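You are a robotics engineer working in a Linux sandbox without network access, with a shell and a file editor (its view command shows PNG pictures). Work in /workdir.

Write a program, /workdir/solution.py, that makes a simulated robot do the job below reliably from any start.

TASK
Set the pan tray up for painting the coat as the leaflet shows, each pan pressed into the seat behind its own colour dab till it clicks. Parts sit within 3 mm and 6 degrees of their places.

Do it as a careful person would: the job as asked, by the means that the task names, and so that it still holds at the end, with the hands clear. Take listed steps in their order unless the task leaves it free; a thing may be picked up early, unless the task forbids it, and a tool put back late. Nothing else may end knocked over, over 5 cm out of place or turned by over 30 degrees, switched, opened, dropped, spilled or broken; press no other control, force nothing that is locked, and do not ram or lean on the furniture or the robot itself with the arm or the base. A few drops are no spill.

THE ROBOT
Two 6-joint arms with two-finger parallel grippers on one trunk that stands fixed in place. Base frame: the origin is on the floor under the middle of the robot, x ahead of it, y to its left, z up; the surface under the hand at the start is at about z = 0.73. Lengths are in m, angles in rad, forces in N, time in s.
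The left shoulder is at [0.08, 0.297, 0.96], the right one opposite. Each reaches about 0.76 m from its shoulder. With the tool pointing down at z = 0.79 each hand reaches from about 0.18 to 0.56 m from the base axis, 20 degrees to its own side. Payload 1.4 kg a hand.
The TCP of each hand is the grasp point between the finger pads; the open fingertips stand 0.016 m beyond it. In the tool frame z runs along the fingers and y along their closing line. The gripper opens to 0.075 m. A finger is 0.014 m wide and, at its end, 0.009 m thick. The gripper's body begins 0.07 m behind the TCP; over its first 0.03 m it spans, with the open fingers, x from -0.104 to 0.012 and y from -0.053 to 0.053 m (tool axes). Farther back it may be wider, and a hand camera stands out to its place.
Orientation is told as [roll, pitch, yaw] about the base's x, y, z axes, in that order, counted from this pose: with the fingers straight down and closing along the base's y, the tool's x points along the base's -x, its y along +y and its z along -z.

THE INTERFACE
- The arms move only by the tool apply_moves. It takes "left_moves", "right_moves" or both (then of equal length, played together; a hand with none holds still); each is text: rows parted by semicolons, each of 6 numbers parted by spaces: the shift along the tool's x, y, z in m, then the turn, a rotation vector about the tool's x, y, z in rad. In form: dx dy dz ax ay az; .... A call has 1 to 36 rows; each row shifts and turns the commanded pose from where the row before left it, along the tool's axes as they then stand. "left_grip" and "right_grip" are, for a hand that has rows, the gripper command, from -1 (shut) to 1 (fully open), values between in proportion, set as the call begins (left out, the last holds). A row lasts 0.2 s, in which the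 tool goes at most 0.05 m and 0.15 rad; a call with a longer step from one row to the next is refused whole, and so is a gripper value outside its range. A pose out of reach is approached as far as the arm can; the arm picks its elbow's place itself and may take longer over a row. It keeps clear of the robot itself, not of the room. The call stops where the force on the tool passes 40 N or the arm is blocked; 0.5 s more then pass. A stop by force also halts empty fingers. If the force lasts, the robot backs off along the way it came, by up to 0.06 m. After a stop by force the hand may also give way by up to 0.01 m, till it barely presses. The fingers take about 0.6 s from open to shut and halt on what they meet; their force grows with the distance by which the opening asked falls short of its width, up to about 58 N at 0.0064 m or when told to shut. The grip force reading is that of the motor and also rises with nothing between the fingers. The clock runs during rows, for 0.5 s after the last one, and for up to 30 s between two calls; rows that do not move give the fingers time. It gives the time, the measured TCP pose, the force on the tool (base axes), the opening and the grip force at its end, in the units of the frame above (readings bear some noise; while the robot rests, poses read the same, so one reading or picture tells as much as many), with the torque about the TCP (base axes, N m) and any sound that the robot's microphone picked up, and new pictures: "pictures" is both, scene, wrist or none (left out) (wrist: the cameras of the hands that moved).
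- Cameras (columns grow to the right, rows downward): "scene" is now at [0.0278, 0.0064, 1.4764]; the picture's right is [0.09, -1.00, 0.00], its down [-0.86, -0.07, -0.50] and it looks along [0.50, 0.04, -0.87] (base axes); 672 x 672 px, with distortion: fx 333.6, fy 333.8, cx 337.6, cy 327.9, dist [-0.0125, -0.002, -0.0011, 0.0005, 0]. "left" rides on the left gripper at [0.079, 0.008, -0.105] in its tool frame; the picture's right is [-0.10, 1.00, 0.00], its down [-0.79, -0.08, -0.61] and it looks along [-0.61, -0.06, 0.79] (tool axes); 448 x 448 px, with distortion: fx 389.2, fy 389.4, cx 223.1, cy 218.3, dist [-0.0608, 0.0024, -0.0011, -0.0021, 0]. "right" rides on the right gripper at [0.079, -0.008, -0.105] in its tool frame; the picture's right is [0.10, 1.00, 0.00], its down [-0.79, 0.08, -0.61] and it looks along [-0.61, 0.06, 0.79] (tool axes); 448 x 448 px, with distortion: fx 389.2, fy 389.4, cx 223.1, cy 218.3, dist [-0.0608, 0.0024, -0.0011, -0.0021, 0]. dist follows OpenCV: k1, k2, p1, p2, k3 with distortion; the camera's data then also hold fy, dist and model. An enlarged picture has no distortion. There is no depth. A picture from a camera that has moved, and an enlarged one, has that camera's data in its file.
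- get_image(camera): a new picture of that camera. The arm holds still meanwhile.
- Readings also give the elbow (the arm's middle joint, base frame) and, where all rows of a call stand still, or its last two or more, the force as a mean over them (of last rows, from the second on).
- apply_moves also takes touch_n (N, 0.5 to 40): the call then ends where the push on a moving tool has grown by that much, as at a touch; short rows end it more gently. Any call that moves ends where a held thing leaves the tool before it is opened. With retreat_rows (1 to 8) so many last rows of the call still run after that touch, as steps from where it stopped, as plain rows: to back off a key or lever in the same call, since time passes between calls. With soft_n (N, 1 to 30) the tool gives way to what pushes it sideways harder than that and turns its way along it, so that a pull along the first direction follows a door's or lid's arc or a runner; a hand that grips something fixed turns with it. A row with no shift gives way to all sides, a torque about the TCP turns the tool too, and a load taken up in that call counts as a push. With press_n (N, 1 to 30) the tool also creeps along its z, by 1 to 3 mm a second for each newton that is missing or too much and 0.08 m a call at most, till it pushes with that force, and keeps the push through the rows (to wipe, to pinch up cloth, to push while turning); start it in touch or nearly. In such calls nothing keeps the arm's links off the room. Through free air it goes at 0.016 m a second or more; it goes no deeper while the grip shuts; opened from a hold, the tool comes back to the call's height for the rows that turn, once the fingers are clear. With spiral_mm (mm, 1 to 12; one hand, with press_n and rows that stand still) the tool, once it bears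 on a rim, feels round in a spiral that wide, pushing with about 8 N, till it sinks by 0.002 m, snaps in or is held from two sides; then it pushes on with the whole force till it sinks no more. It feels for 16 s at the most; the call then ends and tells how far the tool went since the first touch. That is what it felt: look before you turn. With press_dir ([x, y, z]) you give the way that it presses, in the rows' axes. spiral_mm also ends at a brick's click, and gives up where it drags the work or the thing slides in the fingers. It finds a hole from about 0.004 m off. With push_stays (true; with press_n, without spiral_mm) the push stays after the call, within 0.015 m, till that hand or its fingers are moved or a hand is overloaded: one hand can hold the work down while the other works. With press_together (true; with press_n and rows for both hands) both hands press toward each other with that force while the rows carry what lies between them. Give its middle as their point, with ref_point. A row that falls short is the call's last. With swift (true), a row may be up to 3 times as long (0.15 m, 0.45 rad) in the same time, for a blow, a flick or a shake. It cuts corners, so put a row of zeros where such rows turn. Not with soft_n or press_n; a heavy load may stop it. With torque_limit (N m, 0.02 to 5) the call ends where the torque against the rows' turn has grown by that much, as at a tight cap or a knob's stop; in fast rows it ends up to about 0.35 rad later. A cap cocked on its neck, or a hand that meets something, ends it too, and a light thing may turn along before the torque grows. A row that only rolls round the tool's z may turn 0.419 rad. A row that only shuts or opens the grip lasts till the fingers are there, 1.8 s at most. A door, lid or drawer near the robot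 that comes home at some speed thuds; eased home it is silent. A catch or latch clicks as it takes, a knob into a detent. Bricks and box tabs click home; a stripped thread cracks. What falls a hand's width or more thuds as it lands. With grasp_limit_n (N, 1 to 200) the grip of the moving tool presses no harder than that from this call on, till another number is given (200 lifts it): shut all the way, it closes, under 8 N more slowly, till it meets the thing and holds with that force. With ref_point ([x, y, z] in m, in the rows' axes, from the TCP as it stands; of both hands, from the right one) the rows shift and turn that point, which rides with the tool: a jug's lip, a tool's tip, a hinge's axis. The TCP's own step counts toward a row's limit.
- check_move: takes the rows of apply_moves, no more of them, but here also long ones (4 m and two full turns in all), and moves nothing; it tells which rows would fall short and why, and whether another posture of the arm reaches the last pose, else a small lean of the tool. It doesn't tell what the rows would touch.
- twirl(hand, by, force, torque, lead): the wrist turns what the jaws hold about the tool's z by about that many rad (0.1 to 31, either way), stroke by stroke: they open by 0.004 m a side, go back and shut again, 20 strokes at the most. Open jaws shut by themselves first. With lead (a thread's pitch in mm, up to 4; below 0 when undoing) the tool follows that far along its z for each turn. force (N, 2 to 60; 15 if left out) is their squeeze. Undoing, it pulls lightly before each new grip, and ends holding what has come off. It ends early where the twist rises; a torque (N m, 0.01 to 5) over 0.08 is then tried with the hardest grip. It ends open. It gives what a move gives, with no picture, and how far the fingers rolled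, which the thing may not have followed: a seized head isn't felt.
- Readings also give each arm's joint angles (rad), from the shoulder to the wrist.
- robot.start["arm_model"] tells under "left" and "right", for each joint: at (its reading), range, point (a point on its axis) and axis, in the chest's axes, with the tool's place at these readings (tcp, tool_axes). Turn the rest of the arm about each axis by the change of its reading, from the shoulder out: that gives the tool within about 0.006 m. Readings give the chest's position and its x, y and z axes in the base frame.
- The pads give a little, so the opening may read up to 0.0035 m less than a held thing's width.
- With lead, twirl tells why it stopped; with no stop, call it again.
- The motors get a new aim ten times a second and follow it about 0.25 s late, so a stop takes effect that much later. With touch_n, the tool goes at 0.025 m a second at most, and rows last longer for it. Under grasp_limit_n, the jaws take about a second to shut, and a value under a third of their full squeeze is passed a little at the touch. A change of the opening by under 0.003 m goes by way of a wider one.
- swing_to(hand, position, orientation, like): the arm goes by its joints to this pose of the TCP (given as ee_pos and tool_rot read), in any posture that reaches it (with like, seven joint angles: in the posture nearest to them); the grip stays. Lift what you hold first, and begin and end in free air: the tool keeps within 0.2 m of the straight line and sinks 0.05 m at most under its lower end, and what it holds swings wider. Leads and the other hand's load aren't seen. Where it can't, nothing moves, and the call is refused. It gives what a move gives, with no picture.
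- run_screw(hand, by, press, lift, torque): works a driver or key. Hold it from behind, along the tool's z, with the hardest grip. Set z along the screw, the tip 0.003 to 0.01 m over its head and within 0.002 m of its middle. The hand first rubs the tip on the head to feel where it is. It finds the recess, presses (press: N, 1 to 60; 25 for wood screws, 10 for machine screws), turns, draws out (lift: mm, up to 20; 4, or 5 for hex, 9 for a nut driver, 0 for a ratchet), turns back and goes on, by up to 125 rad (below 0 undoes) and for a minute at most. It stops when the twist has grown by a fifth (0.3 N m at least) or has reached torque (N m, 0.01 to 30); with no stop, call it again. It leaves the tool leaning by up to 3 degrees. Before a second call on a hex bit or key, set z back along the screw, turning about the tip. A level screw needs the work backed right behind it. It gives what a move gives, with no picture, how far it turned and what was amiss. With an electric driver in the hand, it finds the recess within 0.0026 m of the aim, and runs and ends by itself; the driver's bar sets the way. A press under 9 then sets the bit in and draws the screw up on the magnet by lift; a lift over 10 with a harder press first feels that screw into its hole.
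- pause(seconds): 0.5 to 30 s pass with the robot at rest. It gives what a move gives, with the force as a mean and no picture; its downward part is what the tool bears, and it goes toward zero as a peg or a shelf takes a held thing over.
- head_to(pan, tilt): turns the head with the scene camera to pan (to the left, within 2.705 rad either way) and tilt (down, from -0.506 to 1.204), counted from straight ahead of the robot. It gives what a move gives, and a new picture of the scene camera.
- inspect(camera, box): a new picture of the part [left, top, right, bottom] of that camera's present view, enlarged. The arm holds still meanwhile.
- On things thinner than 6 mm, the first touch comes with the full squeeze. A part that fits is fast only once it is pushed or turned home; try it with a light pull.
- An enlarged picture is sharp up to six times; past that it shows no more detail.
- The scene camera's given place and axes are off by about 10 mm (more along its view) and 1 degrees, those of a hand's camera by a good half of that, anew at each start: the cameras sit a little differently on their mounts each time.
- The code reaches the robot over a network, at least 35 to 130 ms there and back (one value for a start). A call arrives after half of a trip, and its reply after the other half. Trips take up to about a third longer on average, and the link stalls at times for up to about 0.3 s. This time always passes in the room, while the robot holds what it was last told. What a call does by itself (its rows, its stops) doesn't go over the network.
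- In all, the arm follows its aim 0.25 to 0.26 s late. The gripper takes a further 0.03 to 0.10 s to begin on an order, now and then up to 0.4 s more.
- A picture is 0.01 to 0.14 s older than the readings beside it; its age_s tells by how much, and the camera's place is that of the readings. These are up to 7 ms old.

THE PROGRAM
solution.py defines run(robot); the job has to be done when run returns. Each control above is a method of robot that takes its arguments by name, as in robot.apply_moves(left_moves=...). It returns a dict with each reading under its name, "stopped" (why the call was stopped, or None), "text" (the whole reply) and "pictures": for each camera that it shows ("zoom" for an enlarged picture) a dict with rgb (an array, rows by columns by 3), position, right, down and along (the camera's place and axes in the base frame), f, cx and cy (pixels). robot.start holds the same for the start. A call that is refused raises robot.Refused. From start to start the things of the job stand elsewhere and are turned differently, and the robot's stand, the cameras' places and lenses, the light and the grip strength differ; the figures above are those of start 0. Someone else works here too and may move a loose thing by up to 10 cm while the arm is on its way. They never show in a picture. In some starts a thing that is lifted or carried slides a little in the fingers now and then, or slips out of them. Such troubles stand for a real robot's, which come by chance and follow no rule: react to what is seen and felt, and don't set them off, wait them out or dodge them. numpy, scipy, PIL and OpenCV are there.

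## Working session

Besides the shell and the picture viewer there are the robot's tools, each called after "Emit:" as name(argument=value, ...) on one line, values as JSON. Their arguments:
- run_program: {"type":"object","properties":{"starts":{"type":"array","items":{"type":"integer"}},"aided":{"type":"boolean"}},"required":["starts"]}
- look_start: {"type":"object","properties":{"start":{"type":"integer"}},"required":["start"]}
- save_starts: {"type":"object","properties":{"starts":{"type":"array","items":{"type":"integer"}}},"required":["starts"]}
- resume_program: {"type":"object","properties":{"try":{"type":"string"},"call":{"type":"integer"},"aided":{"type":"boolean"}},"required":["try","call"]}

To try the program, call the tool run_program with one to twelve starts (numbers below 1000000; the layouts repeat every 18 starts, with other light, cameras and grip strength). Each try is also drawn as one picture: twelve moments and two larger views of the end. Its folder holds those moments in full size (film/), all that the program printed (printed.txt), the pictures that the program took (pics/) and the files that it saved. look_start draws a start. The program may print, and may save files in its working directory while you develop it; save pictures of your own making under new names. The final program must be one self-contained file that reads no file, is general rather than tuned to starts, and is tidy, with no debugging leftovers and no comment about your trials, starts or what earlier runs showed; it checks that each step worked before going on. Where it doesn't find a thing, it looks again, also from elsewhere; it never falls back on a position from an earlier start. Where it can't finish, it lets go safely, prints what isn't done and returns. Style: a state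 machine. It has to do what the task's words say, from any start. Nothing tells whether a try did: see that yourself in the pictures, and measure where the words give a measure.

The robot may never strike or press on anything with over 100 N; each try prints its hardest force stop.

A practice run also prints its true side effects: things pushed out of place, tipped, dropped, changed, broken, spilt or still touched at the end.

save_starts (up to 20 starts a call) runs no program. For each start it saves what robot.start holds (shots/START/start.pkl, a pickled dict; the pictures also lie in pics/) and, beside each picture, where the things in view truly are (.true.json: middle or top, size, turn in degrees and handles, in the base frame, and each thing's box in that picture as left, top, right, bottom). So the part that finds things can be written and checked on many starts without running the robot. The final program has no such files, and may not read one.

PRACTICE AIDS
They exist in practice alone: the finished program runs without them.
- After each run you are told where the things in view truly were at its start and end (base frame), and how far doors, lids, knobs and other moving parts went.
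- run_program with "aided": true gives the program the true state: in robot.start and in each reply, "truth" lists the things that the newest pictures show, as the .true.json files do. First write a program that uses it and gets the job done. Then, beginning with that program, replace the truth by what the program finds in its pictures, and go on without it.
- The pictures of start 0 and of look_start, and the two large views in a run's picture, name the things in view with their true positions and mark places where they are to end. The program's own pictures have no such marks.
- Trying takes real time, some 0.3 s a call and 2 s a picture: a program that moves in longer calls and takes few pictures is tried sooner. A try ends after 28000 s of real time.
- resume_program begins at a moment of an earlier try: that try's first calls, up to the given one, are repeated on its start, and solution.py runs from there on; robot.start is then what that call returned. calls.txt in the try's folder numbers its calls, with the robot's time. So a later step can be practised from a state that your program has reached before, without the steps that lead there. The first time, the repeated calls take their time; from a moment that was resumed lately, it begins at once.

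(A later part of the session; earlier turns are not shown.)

```bash
cd /workdir; cat src/p4_world.py; ls dev /tmp/*.py | head -80; ls runs/051_start197
```

```text
# ------------------------------------------------------------------------------- the work place

TIPS = np.array([pose()] + [pose(turn=axis * angle) for axis in circle((0, 0, 0), 1, 12) for angle in range(4, 33, 4)])


class Part:
    """A loose thing: how it looks, where it lies (T, None while unknown) and where it belongs."""

    def __init__(self, name, shape, tone, seat, depth):
        self.name, self.shape, self.tone = name, shape, np.array(tone)
        self.look = BLANK_PAN if shape is PAN and unlike(self.tone, np.array(WHITE)) < 1.5 else shape
        self.seat = seat                    # its place in the tray's frame
        self.goal = None                    # and in the world
        self.depth = depth                  # how far it sinks past the rim of its seat
        self.bulk = shape.bulk() * ((1, 0, 1) if shape is BRUSH else 1)
        self.T = None
        self.home = False
        self.clicked = self.fast = False    # a pan: whether it has clicked in, and no catch has let go since
        self.jarred = False                 # whether a catch has let go with the hand close by
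        self.crooked = 0                    # how far it looked turned from its goal
        self.toppled = False                # a cup: whether it has lain on its side, so that either end may be up
        self.tries = self.relays = 0
        self.failed = []                    # (arm, tool pose) of the holds that did not work
        self.sought = []                    # the places where a hand's camera did not find it
        self.post = None                    # (arm, tool pose) from which it was seen in its seat

    def off_goal(self, T):
        """The least shift and turn that take a pose of the part to its goal."""
        return gap(T, likest(self.shape, self.goal, T))

    def sits(self, T, leeway=1):
        """Whether a pose of the part is that in its seat, as near as a camera tells."""
        off = self.off_goal(T) / leeway
        across = 1.4 if self.shape is BRUSH and self.tries < 3 else 1.8     # nothing holds a brush endwise
        return norm(off[:2]) < across and abs(off[2]) < 2.8 and norm(off[3:]) < 3.8


def either_way(view, shape, T):
    """The pose of a cup, or the overturned one, by the end that a picture shows: its bottom is a smooth disc."""
    eye = (inv(T) @ view.camera)[:3, 3]
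    if abs(eye[2]) < norm(eye) / 3:
        return T
    facing = np.sign(eye[2])
    mouth, bottom = (T @ spin(X, 90 - 90 * way) for way in (facing, -facing))
    rings = np.array([circle(Z * shape.half[2], shape.half[0] - inset, 36) for inset in np.arange(3, 15.5, 0.5)])
    light = np.log(view.sample(view.project(apply(mouth, rings.reshape(-1, 3))).reshape(-1, 36, 2)).mean(2).clip(4))
    roughness = np.percentile(abs(light[2:] - light[:-2]).max(0), 70)
    hollow, shut = (fit([view], shape, S, (2, 2, 2, 3, 3, 3))[1] for S in (mouth, bottom))
    return mouth if hollow - shut + 2 * roughness > 0.09 - 0.04 * facing else bottom


def likest(shape, T, other):
    """Among the poses that look the same as T, the one turned least from another."""
    if shape.round or shape is BRUSH:
        turn = (inv(T) @ other)[:3, :3]
        a, b = (0, 1) if shape.round else (1, 2)
        return T @ spin(shape.axis, np.degrees(np.arctan2(turn[b, a] - turn[a, b], turn[a, a] + turn[b, b])))
    return max((T @ same for same in shape.same), key=lambda S: np.sum(S[:3, :3] * other[:3, :3]))


def levelled(shape, T):
    """The nearest pose in which a shape lies flat."""
    if shape is BRUSH:
        return pose(T[:3, 3], Z * np.degrees(np.arctan2(T[1, 0], T[0, 0])))
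    up = T[2, :3]
    if shape.round:
        flat = Z * np.sign(up[2]) if abs(up[2]) > 0.7 else up * (1, 1, 0)
    else:
        flat = np.where(abs(up) == abs(up).max(), up, 0)
    turn = Rotation.align_vectors([Z], [T[:3, :3] @ flat / norm(flat)])[0]
    return pose(T[:3, 3], turn.as_matrix() @ T[:3, :3])


def attitudes(shape, tumbled):
    """The turns in which a search tries a shape."""
    if shape is BRUSH:
        return [] if tumbled else [spin(Z, yaw) for yaw in range(2, 362, 4)]
    if shape.round and not tumbled:
        return [pose()] + [spin(Z, yaw) @ spin(X, 20) for yaw in range(0, 360, 45)]
    return [spin(Z, yaw) @ stance for stance in (shape.stances[1:] if tumbled else shape.stances[:1])
            for yaw in range(0, 360 if abs(stance[2, 2]) < 0.5 else 1 if shape.round else 180, 15)]


class World:
    """The tray, the leaflet and the parts, as the cameras have found them."""

    def __init__(self, tray, leaflet, dabs):
        self.mat, self.tray, self.leaflet = tray, None, leaflet

        def part(name, shape, tone, place, floor, depth, yaw=0):
            return Part(name, shape, tone, pose((*place, floor + shape.half[2]), Z * yaw), depth)

        self.parts = [part(f"pan {k % 5 + 1} of the {('back', 'front')[k // 5]} row", PAN, dab, seat, PLATE, 3.5)
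                      for k, (seat, dab) in enumerate(zip(SEATS, dabs))]
        self.parts += [part(f"{name} dipper", DIPPER, STEEL, ring, PLATE, 4.7)
                       for name, ring in zip(("back", "front"), RINGS)]
        self.rest = part("brush rest", REST, BLACK, SLOT, PLATE, 5.6)
        self.parts += [part("mixing dish", DISH, TEAL, RINGS[2], PLATE, 4.7), self.rest]
        self.parts += [part(f"{name} brush", BRUSH, tone, (SLOT[0] + side * NOTCH, BRUSH_MIDDLE),
                            PLATE + NOTCH_FLOOR, 5, 90)
                       for name, tone, side in (("blue", BLUE, 1), ("yellow", YELLOW, -1))]
        self.put_tray(tray)

    def put_tray(self, tray):
        """Notes where the tray is, with the seats and what sits in them."""
        self.tray = tray
        for part in self.parts:
            part.goal = tray @ part.seat
            if part.home:
                part.T = part.goal

    def floor(self, points):
        """The height of the table, the mat or the tray under some points."""
        heights = np.full(len(points), -MAT_THICKNESS)
        for frame, blocks in ((self.mat, ON_MAT), (self.tray, ON_TRAY)):
            x, y, _ = apply(inv(frame), points).T
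            for middle_x, middle_y, half_x, half_y, top in blocks:
                heights[(abs(x - middle_x) <= half_x) & (abs(y - middle_y) <= half_y) & (heights < top)] = top
        return MAT_TOP + heights

    def obstacles(self, but=None):
        """All that a hand must keep clear of, as (pose, half size, whether round); table and mat come first."""
        found = [(frame @ pose((x, y, top - 50)), (half_x, half_y, 50), False)
                 for frame, blocks in ((self.mat, ON_MAT + POSTS), (self.tray, ON_TRAY))
                 for x, y, half_x, half_y, top in blocks]
        found += [(part.T, part.shape.half, part.shape.round)
                  for part in self.parts if part is not but and part.T is not None]
        found += [(self.leaflet @ pose((30, 0, 150)), (35, 215, 160), False),
                  (self.leaflet @ spin(Y, -LEAFLET_SLANT) @ pose((100, 0, 75)), (35, 215, 75), False),  # its stand
                  (self.mat @ pose((430, 740, 200)), (300, 300, 600), False),       # the shelf
                  (pose((0, 0, 825)), (ROBOT_FRONT, 430, 17), False)]
        return found + [(pose((60, y, 930)), (62, 62, 90), True) for y in (-300, 300)]

    def misfit(self, view, part, T):
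        """How little the colour seen at a pose is that of the part."""
        spots = apply(T, part.shape.skin)
        spots = spots[view.shows(spots)]
        if len(spots) < 3 or part.shape is DIPPER and tilt(T) > 135:        # its bottom is a mirror
            return 1.0
        tone, eye = view.tones(view.colour(spots)), view.camera[:3, 3] - T[:3, 3]
        if part.shape is PAN and eye @ T[:3, 2] < 0.13 * norm(eye):         # its paint does not show
            return 0.7 + unlike(tone, np.array(WHITE) - (0.3, 0, 0, 0)) / 2
        return unlike(tone, part.tone)

    def rise(self, part, T, footprint=1.0):
        """How far a pose, or each of a stack, must go up for the part to just touch what is under it."""
        under, points = apply(T, footprint * part.bulk), apply(T, part.bulk)
        return (self.floor(under.reshape(-1, 3)).reshape(under.shape[:-1]) - points[..., 2]).max(-1)

    def uneven(self, part, T):
        """Whether a part at this pose lies on or near a step, where it may be tipped."""
        return np.ptp(self.floor(apply(T, 1.2 * part.bulk))) > 0

    def on_tray(self, T):
        return (abs((inv(self.tray) @ T)[:2, 3]) < TRAY.half[:2] + 10).all()

    def laid(self, part, T):
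        """A pose put down on what is under it, and levelled unless it is plainly tipped."""
        flat = levelled(part.shape, T)
        T = flat if part.shape is BRUSH or norm(gap(T, flat)[3:]) < 6 else T
        return raised(T, self.rise(part, T, 0.85))

    def settle(self, view, part, T, thorough):
        """Fits a pose near T in which the part lies level or tipped over an edge: (pose, support)."""
        results = []
        for tipping in (False, True):
            S, sight = T, T[:3, 3] - view.camera[:3, 3]
            for reaches in ((4, 3, 2), (2, 1.5)):
                S = levelled(part.shape, S)
                if tipping:
                    tips = pose(S[:3, 3]) @ TIPS @ pose(turn=S[:3, :3])
                    S = tips[self.rise(part, tips).argmin()]
                footprint = 1 if tipping or part.shape is BRUSH else 0.2
                for _ in range(3):
                    S = pose(0.8 * sight * self.rise(part, S, footprint) / sight[2]) @ S
                lean = 3 if tipping else 0.3
                spread = (4, 4, 0.7, lean, lean, 8)
                S, support, _ = fit([view], part.shape, S, spread, reaches=reaches)
            if thorough:
                S, support, _ = locate(view, part.shape, S, spread)
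            results.append((S, support - 0.03 * max(self.rise(part, S, 0.75) - 2, 0)))
            if part.shape is BRUSH or support < 0.3 or not self.uneven(part, S):
                break
        return max(results, key=lambda result: result[1])

    def sightings(self, view, parts, tumbled):
        """Places in a picture where one of these parts, all of one shape, may lie."""
        shape = parts[0].shape
        tones = [part.tone for part in parts] + ([np.array(WHITE)] if tumbled and shape in (PAN, DIPPER) else [])
        seen = view.tones(halved(view.smooth))
        tint = np.max([np.exp(-unlike(seen, tone) ** 2 / 2) for tone in tones], axis=0).astype(np.float32) * view.open
        tinted = cv2.erode(tint, np.ones((2, 2))) > 0.5
        turns = [raised(turn, -apply(turn, parts[0].bulk)[:, 2].min()) for turn in attitudes(shape, tumbled)]
        rough = []
        for x, y in itertools.product(range(-150, 400, 150), range(-680, 400, 150)):
            tile = self.mat @ pose((x, y, 0))
            pixels = view.project(apply(tile, corners((-70, -70, 0), (70, 70, 20))))
            (left, top), (right, bottom) = np.clip([pixels.min(0), pixels.max(0)], 0, view.size).astype(int) // 2
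            if tinted[top:bottom, left:right].any():
                for turn in turns:
                    rough += slide(view, shape, tile @ turn, 90, 0, tint, 1 + len(parts) // 2)
        chosen = []
        for _, T in sorted(rough, key=lambda pair: -pair[0]):
            close = sum(norm(T[:3, 3] - other[:3, 3]) < 14 for other in chosen)
            if close < 3 and self.on_table(view, T):
                chosen.append(T)
                if len(chosen) == 3 * len(parts) + 8:
                    break

        def rated(T, thorough):
            T, support = self.settle(view, parts[0], T, thorough)
            merit = slide(view, shape, T, 0, 0, tint)[0][0]
            unlikely = 0.1 * round(tilt(T) / 90)
            return (0.6 * support + 0.7 * merit) * min(1, view.share(shape, T) + 0.2) - unlikely, view, T

        found = [rated(slide(view, shape, T, 6, 0, tint)[0][1], False) for T in chosen]
        best = []
        for quality, _, T in sorted(found, key=lambda item: -item[0]):
            new = all(norm(gap(likest(shape, T, other), other)) > 10 for other in best)
            if new and quality > 0.45 and min(self.misfit(view, part, T) for part in parts) < 3:
                best.append(T)
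        return found + [rated(T, True) for T in best[:len(parts) + 2]]

    def on_table(self, view, T):
        """Whether a pose is on the table, and what shows there is not a drawing on the leaflet."""
        x, y, _ = (inv(self.mat) @ T)[:3, 3]
        place, eye = (inv(self.leaflet) @ np.array([T, view.camera]))[:, :3, 3]
        return -230 < x < 480 and y < 440 and not hidden(place[None], eye, [SHEET], 8)[0]

    def follow_tray(self, views):
        """Finds the tray again, in case that it has been shifted."""
        starts = [self.tray] + [T for yaw in range(-20, 21, 4)
                                for _, T in slide(views[0], TRAY, self.tray @ spin(Z, yaw), 120, 0)]
        fits = [fit(views, TRAY, T, (5, 5, 0.01, 0.01, 0.01, 3)) for T in starts]
        T, support, _ = max(fits, key=lambda result: result[1])
        if support > 0.5 and norm(gap(self.tray, T)) > 1.5:
            self.put_tray(pose((*T[:2, 3], MAT_TOP), Z * gap(pose(), T)[5]))

    def search(self, views):
        """Looks all over the pictures for the parts whose place is not known."""
        known = [(part.shape, part.T) for part in self.parts if part.T is not None]
        for view, thing in itertools.product(views, [(TRAY, self.tray), (MAT, self.mat), (STANDS, self.mat)] + known):
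            view.erase(*thing)
        pans, dippers, others = self.parts[:10], self.parts[10:12], self.parts[12:]
        for group in [pans] + [[part] for part in others] + [dippers]:
            missing = [part for part in group if part.T is None]
            ways = (False, True) if any(part.tries for part in missing) else (False,) if missing else ()
            found = [item for view in views for tumbled in ways for item in self.sightings(view, missing, tumbled)]
            for enough in (0.72, 0.52):
                self.assign(views, [part for part in missing if part.T is None], found, enough)

    def track(self, views, part):
        """Checks that a part is still at its last place. One that was in its seat is only doubted."""
        views = [view for view in views if view.shows(apply(part.T, part.bulk)).all()]
        for view in views:
            view.hide([(other.T, other.shape) for other in self.parts if other is not part and other.T is not None])
            look = part.look.sunk(part.depth) if part.home else part.look
            if part.home and part.shape.round:      # it may have been tipped in its ring
                T, support, _ = locate(view, look, part.T, (1.5, 1.5, 1.5, 6, 6, 3))
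            else:
                T, support, _ = locate(view, look, part.T, (4, 4, 0.3, 1, 1, 3), enough=0.7)
            there = support > SURE and self.misfit(view, part, T) < 2.3
            view.hide([])
            if there and part.home:
                part.home = norm(part.off_goal(T)[:2]) < 2.5 and tilt(T) < 4.5
            elif there:
                part.T = T
            if there:
                return
        if views:
            part.T, part.home = part.T if part.post else None, False

    def assign(self, views, parts, found, enough):
        """Gives each part the sighting that suits it best."""
        taken = [part.T for part in self.parts if part.T is not None]
        distinct = []
        for quality, view, T in sorted(found, key=lambda item: -item[0]):
            suits = [quality - 0.03 * self.misfit(view, part, T) ** 2
                     - 0.1 * sum(norm(T[:2, 3] - place) < 15 for place in part.sought) for part in parts]
            if max(suits, default=0) > enough and all(norm(T[:3, 3] - other[:3, 3]) > 15 for other in taken):
                taken.append(T)
                distinct.append((suits, T))
        worth = np.array([suits for suits, _ in distinct]).reshape(len(distinct), len(parts)) - enough
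        for row, column in zip(*linear_sum_assignment(np.maximum(worth, 0), maximize=True)):
            if worth[row, column] > 0:
                parts[column].T = distinct[row][1]
                for view in views:
                    view.erase(parts[column].shape, parts[column].T)


def find_tray(view):
    """The tray's rough pose from a picture of the whole table."""
    rough = [pair for x in (350, 500) for y in (-100, 50, 200) for yaw in (-8, -4, 0, 4, 8)
             for pair in slide(view, TRAY_ON_MAT, pose((x, y, MAT_TOP), Z * yaw), 100, 0)]
    fits = [fit([view], TRAY_ON_MAT, T, (20, 20, 15, 1.5, 1.5, 4))
            for _, T in sorted(rough, key=lambda pair: -pair[0])[:5]]
    return max(fits, key=lambda result: result[1])[0]


def refine_tray(views, rough):
    """The tray's pose and its support, from enlarged pictures."""
    sight = rough[:3, 3] - views[0].camera[:3, 3]
    places = [rough[:3, 3] + sight * (MAT_TOP + height - rough[2, 3]) / sight[2] for height in range(-40, 41, 10)]
    starts = [pair for place in places for yaw in range(-8, 9, 2)
              for pair in slide(views[0], TRAY, pose(place, Z * yaw), 110, 0)]
    near = [locate(views[0], TRAY, T, (3, 3, 8, 1.2, 1.2, 1), enough=0.92)[0]
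            for _, T in sorted(starts, key=lambda pair: -pair[0])[:5]]
    return max((fit(views, TRAY, T, (20, 20, 15, 1.5, 1.5, 2))[:2] for T in near), key=lambda result: result[1])


def take_light(view, tray):
    """Notes the mat's colour in a picture."""
    spots = apply(tray, np.array([(x, y, 0) for x in range(-165, 160, 15) for y in range(-340, 341, 20)
                                  if abs(x) > 110 or abs(y) > 145]))
    spots = spots[view.shows(spots)]
    if len(spots) > 10:
        view.grey = view.colour(spots)


def find_mount(view, mount, opening):
    """The camera's pose in the tool frame, from the fingers in its picture, or None."""
    hand, tool = hand_shape(opening), view.camera @ inv(mount)
    starts = [T for depth in range(-24, 25, 3)
              for _, T in slide(view, hand, pose(depth * view.camera[:3, 2]) @ tool, 24)]
    T, support, _ = max((fit([view], hand, T, (5, 5, 5, 0.6, 0.6, 0.6), tool, (8, 6, 4, 3, 2, 1.5)) for T in starts),
                        key=lambda result: result[1])
    return inv(T) @ view.camera if support > 0.8 else None


def find_leaflet(views, tray):
    """The leaflet's pose. The lines printed on it look like the foot of one that stands farther back."""
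    rough = [pair for view in views for yaw in np.arange(-14, 15, 1.0)
             for pair in slide(view, LEAFLET, tray @ pose((220, 0, -MAT_THICKNESS), Z * yaw)
                               @ spin(Y, LEAFLET_SLANT), 90, 0, count=2)]
    starts = [T for _, T in sorted(rough, key=lambda pair: -pair[0]) if (inv(tray) @ T)[0, 3] > 175][:12]
    fits = [fit(views, LEAFLET, T, (10, 10, 0.3, 0.3, 2, 3)) for T in starts]
    return max(fits, key=lambda result: result[1] - 0.002 * max((inv(tray) @ result[0])[0, 3], 220))[0]


def read_dabs(view, tray):
    patch = np.array([(x - DAB_BEFORE_SEAT, y, PLATE) for x in (-1, 0, 1) for y in (-3, 0, 3, 6)])
    return [view.tones(view.colour(apply(tray, patch + (*seat, 0)))) for seat in SEATS]
/tmp/e1.py
/tmp/e2.py
/tmp/final_045.py
/tmp/final_050.py
/tmp/h.py
/tmp/ls.py
/tmp/m1.py
/tmp/q.py
/tmp/q1.py
/tmp/q2.py
/tmp/q3.py
/tmp/q4.py
/tmp/q5.py
/tmp/q6.py
/tmp/q7.py
/tmp/sol_029.py
/tmp/v.py
/tmp/x.py

dev:
ba.py
c10.py
c3.py
c4.py
c5.py
c6.py
c7.py
c8.py
c9.py
cal1.pkl
cal1.py
cal2.py
calib.py
cams.pkl
data.py
e1.py
e2.py
e3.py
e4.py
ends.py
explib.py
geo0.py
hook.py
jt.py
kin.py
kin0.py
lib.py
m1.py
mont.py
mv.py
names.py
sub.py
t1.py
t10.py
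t11.py
t12.py
t13.py
t14.py
t15.py
t16.py
t17.py
t18.py
t19.py
t2.py
t20.py
t21.py
t22.py
t23.py
t24.py
t25.py
t26.py
t27.py
t28.py
t3.py
t30.py
t31.py
t32.py
t33.py
t34.py
t35.py
calls.txt
film
film.png
pics
printed.txt
solution.py
```

```bash
cd /workdir; cat src/p3_vision.py; cat src/p2_shapes.py | head -125; cat dev/hook.py
```

```text
# ------------------------------------------------------------------------------------ vision

SURE = 0.55                                 # the share of a thing's edges that must show in a picture


class View:
    """A picture with its camera: pose in the world, lens, and the things that block its sight."""

    def __init__(self, picture, camera=None):
        self.rgb = picture["rgb"]
        self.smooth = cv2.GaussianBlur(self.rgb.astype(np.float32), (0, 0), 0.6)
        self.size = np.array(self.rgb.shape[1::-1])
        self.focal = np.array([picture["f"], picture.get("fy", picture["f"])])
        self.centre = np.array([picture["cx"], picture["cy"]])
        self.lens = picture.get("dist", np.zeros(5))
        u, _, v = np.linalg.svd(np.c_[picture["right"], picture["down"], picture["along"]])
        self.told = pose(1000 * np.array(picture["position"]), u @ v)
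        self.camera = self.told if camera is None else camera
        self.blocks = []                    # (pose in the camera's frame, shape)
        self.strokes = None
        self.covered = np.zeros(self.size[::-1] // 2, np.uint8)     # where things have been found, at half size
        self.open = np.ones(self.size[::-1] // 2, np.float32)       # and where they may still be
        self.grey = np.full(3, 98.0)

    def hide(self, things):
        """Tells which things, as (pose, shape), may block the sight from now on."""
        self.blocks = [(inv(self.camera) @ T, shape) for T, shape in things]

    def project(self, points):
        local = (points - self.camera[:3, 3]) @ self.camera[:3, :3]
        flat = local[..., :2] / np.maximum(local[..., 2:], 10)
        if self.lens.any():
            k1, k2, p1, p2, k3 = self.lens
            r = np.minimum((flat * flat).sum(-1, keepdims=True), 2.5)
            flat = flat * (1 + r * (k1 + r * (k2 + r * k3)) + 2 * flat @ [[p2], [p1]]) + r * (p2, p1)
        return flat * self.focal + self.centre

    def box_round(self, point, half):
        middle = self.project(point).clip(half, self.size - half)
        return [int(edge) for edge in np.r_[middle - half, middle + half]]

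    def slopes(self, points):
        """Pixels per mm that points move in the picture along each world axis."""
        axes = self.camera[:3, :3].T
        local = ((points - self.camera[:3, 3]) @ axes.T)[..., None]
        depth = np.maximum(local[..., 2:, :], 10)
        return self.focal[:, None] * (axes[:2] - local[..., :2, :] / depth * axes[2]) / depth

    def shows(self, points, border=4):
        """Which world points lie in the picture and are not behind a known thing."""
        pixels = self.project(points)
        clear = ((pixels >= border) & (pixels < self.size - 1 - border)).all(1)
        for T, shape in self.blocks:
            back = inv(self.camera @ T)
            clear[clear] = ~hidden(apply(back, points[clear]), inv(T)[:3, 3], shape.solids, 1.0)
        return clear

    def outline(self, shape, T, whole=False):
        """The edges of a shape that show: own-frame points, pixels and normals in the picture."""
        eye = (inv(T) @ self.camera)[:3, 3]
        points, tangents = shape.seen_from(eye)
        if not whole:
            clear = self.shows(apply(T, points))
            points, tangents = points[clear], tangents[clear]
        pixels = self.project(apply(T, points))
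        along = self.project(apply(T, points + 0.1 * tangents)) - pixels
        normals = along[:, ::-1] * (-1, 1) / (norm(along, axis=1)[:, None] + 1e-12)
        # An edge that runs away from the eye keeps fewer of its points.
        broadside = norm(np.cross(tangents, eye - points), axis=1) / norm(eye - points, axis=1)
        kept = np.diff(np.cumsum(np.minimum(1.2 * broadside, 1)).astype(int), prepend=0) > 0
        return points[kept], pixels[kept], normals[kept]

    def share(self, shape, T):
        """How much of a shape's outline the picture shows."""
        return self.shows(apply(T, self.outline(shape, T, whole=True)[0])).mean()

    def sample(self, pixels, image=None):
        pixels = np.asarray(pixels, np.float32)
        return cv2.remap(self.smooth if image is None else image, pixels[..., 0], pixels[..., 1],
                         cv2.INTER_CUBIC, borderMode=cv2.BORDER_REPLICATE)

    def colour(self, points):
        return np.median(self.sample(self.project(points)[None])[0], axis=0)

    def tones(self, colours):
        """Lightness and chroma against the mat's colour, which cancels the light."""
        ratio = np.log(np.maximum(colours, 4) / self.grey)
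        return np.concatenate([ratio.mean(-1, keepdims=True), ratio - ratio.mean(-1, keepdims=True)], -1)

    def erase(self, shape, T):
        """Takes a thing that is accounted for out of the search for others."""
        pixels = np.round(self.outline(shape, T)[1] / 2 - 0.25).astype(np.int32)
        if len(pixels) and len(shape.skin):
            for image, value in [(self.covered, 1)] + [(strokes, -0.05) for strokes in self.stroke_maps()]:
                cv2.fillConvexPoly(image, cv2.convexHull(pixels), value)
        for strokes, pixel in itertools.product(self.stroke_maps(), pixels):
            cv2.circle(strokes, pixel, 1, 0, -1)

    def erase_unchanged(self, earlier):
        """Keeps the search to what differs from an earlier picture, or lay under a loose thing then."""
        now, then = (view.tones(halved(view.smooth)) for view in (self, earlier))
        changed = (cv2.blur(norm(now - then, axis=2), (3, 3)) > 0.12) | earlier.covered
        self.open = cv2.dilate(changed, np.ones((5, 5))).astype(np.float32)
        self.strokes = [np.minimum(strokes, strokes * self.open) for strokes in self.stroke_maps()]

    def edges_near(self, pixels, normals, reach):
        """For each pixel, how far along its normal the likeliest edge lies, and how sure it is."""
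        steps = np.arange(-reach - 1, reach + 1.01, 0.5)
        across = pixels[:, None] + normals[:, None] * steps[:, None]
        along = normals[:, None, ::-1] * (-1, 1)
        profile = sum(self.sample(across + k * along) for k in (-2, -1, 0, 1, 2)) / 5
        rise = norm(profile[:, 2:] - profile[:, :-2], axis=2) / np.sqrt(3)
        before, peak, after = rise[:, :-2], rise[:, 1:-1], rise[:, 2:]
        merit = np.sqrt(peak) * np.exp(-0.5 * (steps[2:-2] / (0.6 * reach)) ** 2)
        merit *= (peak >= before) & (peak > after) & (peak > 1.5)
        best = np.arange(len(pixels)), merit.argmax(1)
        bend = np.minimum(before[best] - 2 * peak[best] + after[best], -1e-6)
        offset = steps[2:-2][best[1]] + np.clip((before[best] - after[best]) / bend / 4, -.5, .5)
        plain = np.clip(0.06 * profile[:, 2:-2][best].mean(1), 2.5, 6)      # edges in the dark are fainter
        return offset, (merit[best] > 0) * np.minimum(peak[best] / plain, 1)

    def stroke_maps(self):
        """How much each spot looks like an edge, at half size, for eight directions of the normal."""
        if self.strokes is None:
            dx, dy = (cv2.Sobel(self.smooth, cv2.CV_32F, *d) / 8 for d in ((1, 0), (0, 1)))
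            xx, xy, yy = (dx * dx).mean(2), (dx * dy).mean(2), (dy * dy).mean(2)
            total = xx + yy + 1e-3
            self.strokes = []
            for angle in np.arange(8) * np.pi / 8:
                cos, sin = float(np.cos(angle)), float(np.sin(angle))
                share = (xx * cos ** 2 + 2 * xy * cos * sin + yy * sin ** 2) / total
                stroke = halved(total / (total + 16) * share * share * share)
                near, wide = (cv2.GaussianBlur(stroke, (0, 0), blur) for blur in (0.6, 4))
                self.strokes.append(near - 0.7 * wide)
        return self.strokes


def halved(image):
    return cv2.resize(image, None, fx=0.5, fy=0.5, interpolation=cv2.INTER_AREA)


def directions(normals):
    """Which of the eight stroke maps suits each normal."""
    return np.round(np.arctan2(normals[:, 1], normals[:, 0]) * 8 / np.pi).astype(int) % 8


def window_mean(maps, pixels, reach):
    """The mean, over pixels and their half-size maps, of the square windows round them."""
    total = np.zeros((2 * reach + 1, 2 * reach + 1), np.float32)
    for image, (u, v) in zip(maps, (np.round(pixels / 2 - 0.25).astype(int) - reach).tolist()):
        piece = image[max(v, 0):max(v + 2 * reach + 1, 0), max(u, 0):max(u + 2 * reach + 1, 0)]
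        top, left = max(-v, 0), max(-u, 0)
        total[top:top + piece.shape[0], left:left + piece.shape[1]] += piece
    return total / max(len(pixels), 1)


def slide(view, shape, T, reach, depth=1.0, tint=None, count=1):
    """Slides a shape's outline over the picture by up to reach mm: the best (merit, pose) pairs.

    depth weighs a change of height against a level shift; tint is a map of the shape's colour.
    """
    points, pixels, normals = view.outline(shape, T, whole=tint is not None)
    if len(pixels) < 12:
        return []
    every = slice(None, None, len(pixels) // (200 if tint is None else 70) + 1)
    middle = norm(pixels - pixels.mean(0), axis=1).argmin()
    anchor = apply(T, points[[middle]])[0]
    scale = norm(view.slopes(anchor)) / 2.8
    radius = int(reach * scale) + 1
    merit = window_mean([view.stroke_maps()[way] for way in directions(normals[every])], pixels[every], radius)
    if tint is not None:
        spots = view.project(apply(T, shape.skin))
        merit += 0.25 * window_mean([tint] * len(spots), spots, radius)
    found = []
    for _ in range(count):
        _, best, _, at = cv2.minMaxLoc(merit)
        cv2.circle(merit, at, int(8 * scale), -1, -1)
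        point, target = anchor.copy(), pixels[middle] + 2 * (np.array(at) - radius)
        for _ in range(2):
            slopes = view.slopes(point)
            loose = (slopes * (1, 1, depth ** 2 + 1e-4)).T
            point += loose @ np.linalg.solve(slopes @ loose, target - view.project(point))
        found.append((best, pose(point - anchor, np.eye(3)) @ T))
    return found


def fit(views, shape, T, spread, prior=None, reaches=(5, 4, 3, 2, 1.5, 1.5), frame=np.eye(3)):
    """Draws a shape's edges onto those in the pictures, held to a prior pose by its spread.

    Gives the pose, the share of its edges that the pictures bear out, and the pose's spread.
    """
    prior = T if prior is None else prior
    axes = np.kron(np.eye(2), frame) / spread
    stiffness = axes @ axes.T
    for reach in reaches:
        pairs = []
        for view in views:
            points, pixels, normals = view.outline(shape, T)
            if len(points):
                offset, sure = view.edges_near(pixels, normals, reach)
                pairs.append((view, points, pixels + normals * offset[:, None], normals, sure))
        if sum(len(pair[1]) for pair in pairs) < 12:
            return T, 0.0, np.array(spread, float)
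        sure = np.concatenate([pair[4] for pair in pairs])
        for _ in range(3):
            rows, misses = [], []
            for view, points, targets, normals, _ in pairs:
                world = apply(T, points)
                pull = np.einsum("pi,pij->pj", normals, view.slopes(world))
                rows.append(np.c_[pull, np.radians(np.cross(world - T[:3, 3], pull))])
                misses.append(((targets - view.project(world)) * normals).sum(1))
            rows, misses = np.concatenate(rows), np.concatenate(misses)
            weights = sure / (1 + (misses / (0.4 * reach)) ** 2) ** 2
            knowledge = rows.T @ (rows * weights[:, None]) + stiffness
            T = moved(T, np.linalg.solve(knowledge, rows.T @ (weights * misses)
                                         + stiffness @ gap(T, prior)))
    support = np.mean(sure / (1 + (misses / 1.0) ** 4))
    return T, support, np.sqrt(np.diag(inv(knowledge)))


def swarm_search(view, shape, T, spread, frame):
    """A few poses round T whose edges lie on those of the picture: a swarm of poses closes in on them."""
    points, _, normals = view.outline(shape, T)
    if len(points) < 12:
        return []
    every = slice(None, None, len(points) // 100 + 1)
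    points, ways = points[every], directions(normals[every])
    middle = apply(T, points.mean(0)[None])[0]
    random = np.random.default_rng(0)
    swarm = np.zeros((1, 6))
    rounds = (4000, 1.0, 2.0, 80), (25, 0.3, 1.2, 50), (25, 0.12, 0.6, 30), (25, 0.05, 0.3, 150)
    for count, scatter, blur, kept in rounds:
        swarm = (swarm[:, None] + scatter * random.standard_normal((len(swarm), count, 6))).reshape(-1, 6)
        steps = (swarm * spread).reshape(-1, 2, 3) @ frame.T
        poses = np.tile(np.eye(4), (len(swarm), 1, 1))
        poses[:, :3, :3] = Rotation.from_rotvec(steps[:, 1], degrees=True).as_matrix()
        poses[:, :3, 3] = middle + steps[:, 0] - poses[:, :3, :3] @ middle
        poses = poses @ T
        maps = np.array([cv2.GaussianBlur(strokes, (0, 0), blur) for strokes in view.stroke_maps()])
        cells = (view.project(apply(poses, points)) / 2 + 0.25).clip(0, view.size / 2 - 1).astype(int)
        merit = maps[ways, cells[..., 1], cells[..., 0]].mean(1)
        best = np.argsort(0.004 * merit.max() * (swarm ** 2).sum(1) - merit)[:kept]
        swarm, poses = swarm[best], poses[best]
    found = []
    for T in poses:
        if len(found) < 3 and all(norm(gap(T, other)) > 2 for other in found):
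            found.append(T)
    return found


def locate(view, shape, prior, spread, frame=np.eye(3), enough=0.88):
    """Like fit, for a shape that may lie some way off. The spread counts along the axes of frame."""
    def likelihood(result):
        return result[1] - 0.006 * norm(gap(prior, result[0]) @ np.kron(np.eye(2), frame) / spread) ** 2

    best = fit([view], shape, prior, spread, frame=frame)
    for centre, share in ((prior, 1.0), (None, 0.3)):
        if best[1] < enough:
            starts = swarm_search(view, shape, best[0] if centre is None else centre, share * np.array(spread), frame)
            best = max([best] + [fit([view], shape, T, spread, prior, frame=frame) for T in starts], key=likelihood)
    return best


def unlike(tones, tone):
    """How far tones lie from a thing's own, in units of what light and gloss can do to it."""
    chroma = norm(tones[..., 1:] - tone[1:], axis=-1) / (0.06 + 0.25 * norm(tone[1:]))
    return np.hypot(chroma, (tones[..., 0] - tone[0]) / 0.5)


# ------------------------------------------------------------------ the things and their places

MAT_TOP, MAT_THICKNESS = 738.0, 8.0
ROBOT_FRONT = 172.0                         # the edge of the plate that carries the arms
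PLATE = 11.0                                # the tray's floor over the mat
SEATS = [(x, 108.0 - 37 * k) for x in (68.0, 4.0) for k in range(5)]    # the back row first
DAB_BEFORE_SEAT = 27.5
RINGS = [(67.9, -98.1), (7.9, -98.1), (-60.1, -98.1)]
SLOT, FIXED_REST = (-64.2, 52.1), (-64.2, -21.9)
NOTCH, NOTCH_FLOOR = 14.0, 16.0
BRUSH_MIDDLE = 24.1
# Blocks in the frame of the tray or the mat: x, y, half length, half width, top.
ON_TRAY = [(0, 0, 100, 135, PLATE), (*SEATS[2], 21, 91, PLATE + 3.5), (*SEATS[7], 21, 91, PLATE + 3.5),
           (4, -98, 88, 30, PLATE + 4.7), (*SLOT, 30.6, 8, PLATE + 5.6), (*FIXED_REST, 27, 4, PLATE + 24)]
BRUSH_STANDS = [(x, y) for x in (-124, -64) for y in (-217, -287)]
ON_MAT = [(40, -200, 260, 637, -MAT_THICKNESS), (-10, 0, 170, 350, 0), (20, -295, 31, 8, 6)]
ON_MAT += [(x, y, 12.5, 4, 8) for x, y in BRUSH_STANDS]
POSTS = [(x + side * 9, y, 3.5, 4, 16) for x, y in BRUSH_STANDS for side in (1, -1)]
# Lightness and chroma against the mat.
WHITE, STEEL, BLACK = (0.9, 0.01, 0.03, -0.04), (-0.2, 0.04, 0.01, -0.05), (-0.8, 0.03, 0, -0.03)
TEAL, BLUE, YELLOW = (0.1, -0.15, 0.1, 0.05), (-0.3, -0.3, -0.14, 0.44), (0.15, 0.75, 0.42, -1.17)


def add_rest(shape, centre):
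    outer, inner = [(26.9, 11.4), (22.35, 11.4), (19.4, 7.6), (19.4, 3.6)], [(8.6, 3.6), (8.6, 7.6), (5.75, 11.4)]
    shape.slab(centre, 3.9, [(26.9, -12)] + outer + inner,
               [[(0, -12), (26.9, -12), (26.9, 3.6)], [(0, 3.6)] + inner, [(26.9, 3.6)] + outer])


def tray_shape():
    shape = Shape((100, 135, 35), step=4.0)
    walls = [(seat, 17.3, 12.45, 3.45, -1) for seat in SEATS]
    walls += [(seat, 21.0, 91.1, 3.45, 1) for seat in (SEATS[2], SEATS[7])]
    walls += [(SLOT, 27.5, 4.6, 5.6, -1), (SLOT, 30.6, 8.0, 5.6, 1)]
    for place, half_x, half_y, height, facing in walls:
        shape.frame((*place, PLATE + height), half_x, half_y)
        if half_y > 5:
            shape.frame((*place, PLATE), half_x, half_y, facing)
    for place, bore in zip(RINGS, (19.43, 19.43, 26.43)):
        for radius, facing in ((bore, -1), (bore + 3.55, 1)):
            shape.ring((*place, PLATE + 4.7), radius)
            shape.ring((*place, PLATE), radius, facing)
    add_rest(shape, (*FIXED_REST, PLATE + 12))
    shape.frame((0, 0, PLATE - 3), 97, 132, -1, rounding=3)
    return shape


def pan_shape(painted):
    shape = Shape((17, 12, 7))
    shape.slab((0, 0, 0), 12, [(17, -3.85), (17, 7)], [])
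    shape.frame((0, 0, -7), 14, 9)
    shape.solids = [hull(np.r_[corners((-17, -12, -3.85), (17, 12, 7)), corners((-14, -9, -7), (14, 9, 7))])]
    if painted:
        shape.frame((0, 0, 7.1), 15.55, 10.55)
    shape.skin = np.array([(x, y, 7.0) for x in (-11, 0, 11) for y in (-6, 0, 6)])
    shape.same.append(spin(Z, 180))
    shape.stances += [spin(X, 90), spin(X, 180), spin(Y, 90)]
    return shape


def rest_shape():
    shape = Shape((27, 4, 12))
    add_rest(shape, (0, 0, 0))
    shape.skin = np.array([(x, 0, z) for x in range(-24, 25, 8) for z in (-6, 2)], float)
    shape.same.append(spin(Z, 180))
    shape.stances += [spin(X, 90), spin(X, 180)]
    return shape


def brush_shape():
    shape = Shape((80, 5, 5))
    butt = [(-77 - 3 * np.cos(angle), 3.1 * np.sin(angle)) for angle in np.linspace(0, np.pi / 2, 9)]
    shape.turned(X, butt + [(-58, 4.93), (40, 4.93), (59, 3.7), (66, 4), (79, 0.8)])
    for station, radius in ((40, 5), (59.5, 3.7)):
        hoop = circle((0, 0, station), radius, 20)[:, ::-1]
        for a, b in zip(hoop, np.roll(hoop, 1, axis=0)):
            shape.path([a, b], (a + b) * (0, 1, 1) / (2 * radius))
    shape.solids = [hull(corners((-76, -3, -3), (76, 3, 3)))]
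    shape.skin = np.outer(np.arange(-76, 40, 6), X)
    shape.same = [spin(X, roll + flip) for flip in (0, 180) for roll in (0, 10, -10, 20, -20)]
    return shape


def stands_shape():
    shape = Shape()
    horn = [(11.85, 0), (11.85, 15.5), (8.2, 15.5), (5.4, 11.6), (5.4, 8)]
    for x, y in BRUSH_STANDS:
        shape.slab((x, y, 0), 3.9, horn, [[(0, 0), (11.85, 0), (11.85, 8)], horn])
    return shape


def hand_shape(opening):
    """The fingers and the gripper's body in the tool frame."""
    shape = Shape()
    for side in (1, -1):
        def spot(x, out, z):
            return x, side * (opening / 2 + out), z
        shape.path([spot(8.2, 1.67, 11.2), spot(8.4, 6.18, -15.1), spot(8.6, 22.57, -54.9)])
        if opening > 60:
            shape.path([spot(-2.8, -1.46, 11.2), spot(-41.1, 0.95, -28.9)])
        levels = [[spot(x, out, z) for x in (8.5, back) for out in (inner, outer)] for z, back, inner, outer
                  in ((15, -3, -1, 1.5), (-15, -28, 0, 6.2), (-70, -80, 0, 29))]
        shape.solids += [hull(levels[0] + levels[1]), hull(levels[1] + levels[2])]
    shape.solids.append(hull(corners((-104, -53, -100), (10, 53, -66))))
    return shape


TRAY, REST, BRUSH = tray_shape(), rest_shape(), brush_shape()
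PAN, BLANK_PAN = pan_shape(True), pan_shape(False)      # white paint makes no edge in its pan
DIPPER, DISH = Cup(19, 30, 1.5, 2, (18.75, 14.05)), Cup(26, 18, 3.15, 4, (24.4, 7.4))
STANDS = stands_shape()
MAT = Shape((170, 350, 0), step=6.0)
MAT.frame((-10, 0, 0), 170, 350)
TRAY_ON_MAT = Shape(step=8.0)               # as much as a picture of the whole table shows
TRAY_ON_MAT.frame((-10, 0, 0), 170, 350)
TRAY_ON_MAT.frame((0, 0, PLATE - 2), 100, 135)
LEAFLET = Shape((4, 210, 150), step=5.0)    # from the middle of its foot, z up along the sheet
LEAFLET.path([(0, 210, 120), (0, 210, 0), (0, -210, 0), (0, -210, 120)])
LEAFLET_SLANT = 25.0
SHEET = hull(corners((0, -210, 0), (1, 210, 300)))


# ======================= development hook =======================
import pickle, time, traceback, os
np.set_printoptions(suppress=True, linewidth=200, precision=2)
LOG = []; TRACE = []; JOB = [None]; PIC = [0]; T0 = time.time()
def say(*a):
    TRACE.append(f"[{len(LOG)} t{next((l[2]['time_s'] for l in LOG[::-1] if 'time_s' in l[2]),0)}] " + ' '.join(str(x) for x in a))
class Proxy:
    def __init__(s, robot): s._r = robot; s.start = robot.start; s.Refused = robot.Refused
    def __getattr__(s, name):
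        def call(**k):
            r = getattr(s._r, name)(**k)
            light = dict(r); light['pictures'] = {c: {a: b for a, b in p.items() if a != 'rgb'} for c, p in r.get('pictures', {}).items()}
            LOG.append((name, k, light))
            if r.get('pictures'): PIC[0] = len(LOG)
            extra = [l for l in r.get('text', '').split('\n') if l.strip() and not any(l.startswith(p) for p in ('time_s', 'left', 'right', 'chest', 'head pan', 'stopped'))]
            if name != 'apply_moves' and r.get('heard'): say('  HEARD', name, r['heard'])
            if name == 'apply_moves' and (r.get('stopped') or 'press_n' in k or 'touch_n' in k or 'heard' in r.get('text', '') or any('short' in l for l in extra)):
                arm = 'left' if 'left_moves' in k else 'right'
                say('  MOVE', {a: b for a, b in k.items() if 'moves' not in a and a != 'press_dir'}, 'F', r[arm + '_contact_force'], 'w', r[arm + '_width'], (r.get('stopped') or '')[:110], ' | '.join(extra)[:400])
            return r
        return call
def overlay(view, items, name):
    k = 2; im = cv2.resize(np.uint8(255 * (view.rgb / 255.) ** 0.7), None, fx=k, fy=k, interpolation=cv2.INTER_CUBIC)
    cols = [(255, 0, 0), (0, 200, 0), (0, 120, 255), (255, 0, 255), (255, 160, 0)]
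    for j, (shape, T) in enumerate(items):
        for u, w in view.outline(shape, T)[1]:
            cv2.circle(im, (int(((u + .5) * k - .5) * 16), int(((w + .5) * k - .5) * 16)), 18, cols[j % 5], -1, cv2.LINE_AA, 4)
    cv2.imwrite(f'ov_{PIC[0]:04d}_{name}.jpg', im[..., ::-1], [cv2.IMWRITE_JPEG_QUALITY, 85])
LASTFIT = []; _fit = fit
def fit(views, shape, *a, **k):
    r = _fit(views, shape, *a, **k); LASTFIT.append((views[0], shape, r)); return r
SNAP = []
def snap(job, name):
    w = job.world
    SNAP.append(dict(name=name, call=len(LOG), pic=PIC[0], grip=job.grip, part=w.parts.index(job.part) if job.part else None,
                     arm=job.arm.name if job.arm else None, tool=job.arm.tool if job.arm else None, mount=job.arm.mount if job.arm else None,
                     width=job.arm.width if job.arm else None, Ts=[p.T for p in w.parts] if w else None, homes=[p.home for p in w.parts] if w else None,
                     tray=w and w.tray, leg=None if job.leg is None else {k: v for k, v in vars(job.leg).items() if k != 'arm'}))
def wrap(name):
    f = getattr(Job, name)
    def g(job, *a, **k):
        LASTFIT.clear(); before = job.grip; tb = job.arm.tool if job.arm else None; snap(job, 'in ' + name)
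        try:
            return f(job, *a, **k)
        finally:
            try: report(job, name, before, tb)
            except Exception: say('report failed', traceback.format_exc()[-300:])
            snap(job, name)
    setattr(Job, name, g)
def report(job, name, before, tb):
    arm, part, leg = job.arm, job.part, job.leg
    best = lambda shape: max((x for x in LASTFIT if (x[1].half == part.shape.half).all()), key=lambda x: x[2][1], default=None)
    if name in ('start', 'survey') and job.world:
        say(name, 'tray', job.world.tray[:2, 3], f'{max(x[2][1] for x in LASTFIT if x[1] is TRAY):.2f}', 'leaflet ' + str(sorted({round(float(x[2][1]), 2) for x in LASTFIT if x[1] is LEAFLET})[::-1][:3]) if name == 'start' else '', 'missing', [p.name for p in job.world.parts if p.T is None], 'doubted', [p.name for p in job.world.parts if p.post and not p.home])
        for j, v in enumerate({id(x[0]): x[0] for x in LASTFIT if x[1] is not TRAY_ON_MAT and (name != 'start' or x[1] is not TRAY)}.values()):
            overlay(v, [(p.shape, p.T) for p in job.world.parts if p.T is not None] + [(TRAY, job.world.tray), (LEAFLET, job.world.leaflet)], f'{name}{j}')
    elif name == 'choose' and part and leg and part.T is not None:
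        a, b = leg.start @ leg.entry, leg.end @ leg.hold
        say(f"== {part.name} at {part.T[:3,3].round(0)} tilt {tilt(part.T):.0f}: {leg.arm.name} c{leg.cost:.1f} w{leg.width:.0f}/{leg.opening:.0f} lean {180-tilt(a):.0f},{180-tilt(b):.0f} slack {slack(posture(leg.arm.side,a)):.0f},{slack(posture(leg.arm.side,b)):.0f}", '' if leg.last else f'via {leg.end[:3,3].round(0)}')
    elif name == 'take_bearing':
        b = max((x for x in LASTFIT if x[1] is STANDS or (x[1].half == TRAY.half).all()), key=lambda x: x[2][1])
        say('  bearing' + (' stands' if b[1] is STANDS else ''), f'{b[2][1]:.2f}', 'd', gap(tb, arm.tool).round(1), '' if job.grip is None else f'off {-part.off_goal(arm.tool @ job.grip).round(1)} lead {arm.lead[:3].round(1)}')
        overlay(b[0], [(b[1], job.world.tray if b[1] is TRAY else job.world.mat)], 'tray')
    elif name == 'spot':
        b = best(part.shape)
        say('  spot', f'{b[2][1]:.2f}', 'd', gap(tb, arm.tool).round(1), 'err', arm.error(arm.read).round(1))
        overlay(b[0], [(part.look, b[2][0])], 'spot')
    elif name == 'feel' and LASTFIT:
        b = best(part.shape)
        say('  feel', f'{b[2][1]:.2f}', 'w', round(arm.width, 1), 'grip-plan', gap(inv(leg.hold), job.grip).round(1) if job.grip is not None else None)
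        overlay(b[0], [(part.look, b[2][0])], 'feel')
    elif name == 'check':
        b = best(part.shape)
        if b and part.T is not None:
            pass
        if b:
            say('  check', f'{b[2][1]:.2f}', 'off', -part.off_goal(b[2][0]).round(1), 'home', part.home); overlay(b[0], [(part.look, b[2][0])], 'check')
    elif name == 'calibrate':
        say('  mount', arm.mount[:3, 3] - CAMERA * (1, arm.side, 1))
    elif name == 'press' and job.grip is not None:
        say('  pressed:', 'clicked', part.fast, 'eased', job.eased)
    elif name == 'approach':
        pass
    elif name == 'ease_in':
        say('  eased:', job.eased, 'lead', arm.lead[:3].round(1))
    elif name == 'secure':
        say('  secure', part.name, 'catches', job.catches, 'clicked', sum(p.clicked for p in job.world.parts))
    else:
        say(' ', name)
for _n in ('start', 'survey', 'seek', 'choose', 'take_bearing', 'spot', 'feel', 'check', 'calibrate', 'press', 'recover', 'finish', 'revisit', 'secure', 'approach', 'ease_in'):
    if hasattr(Job, _n): wrap(_n)
_sink = Arm.sink
def sink(arm, T, *a):
    n = len(LOG); _sink(arm, T, *a); say('  sink', len(LOG) - n, 'miss', gap(T, arm.tool)[:3].round(1), 'lead', arm.lead[:3].round(1), 'Fz', arm.reply[arm.name + '_contact_force'][2])
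Arm.sink = sink
_print = print
def print(*a): say('PRINT', *a); _print(f'[{len(LOG)}]', *a)
def run(robot):
    proxy = Proxy(robot)
    if robot.start['time_s'] > 0:
        pics = {n: robot.get_image(camera=n)['pictures'][n] for n in ('left', 'right')}
        proxy.start = dict(robot.pause(seconds=0.5)); proxy.start['pictures'] = pics
    job = Job(proxy)
    try:
        if 'prepare' in globals(): prepare(job)
        job.run()
    except Exception:
        print(traceback.format_exc())
    finally:
        open('trace.txt', 'w').write('\n'.join(TRACE))
        w = job.world
        pickle.dump(dict(log=LOG, snap=SNAP, tray=w and w.mat, leaflet=w and w.leaflet, tones=w and [p.tone for p in w.parts], mend=job.mend), open('log.pkl', 'wb'))
        _print('real', round(time.time() - T0), 'cpu', round(time.process_time()), 'calls', len(LOG), 'catches', job.catches, 'pops', sum('pop' in str(l[2].get('heard')) for l in LOG))
```

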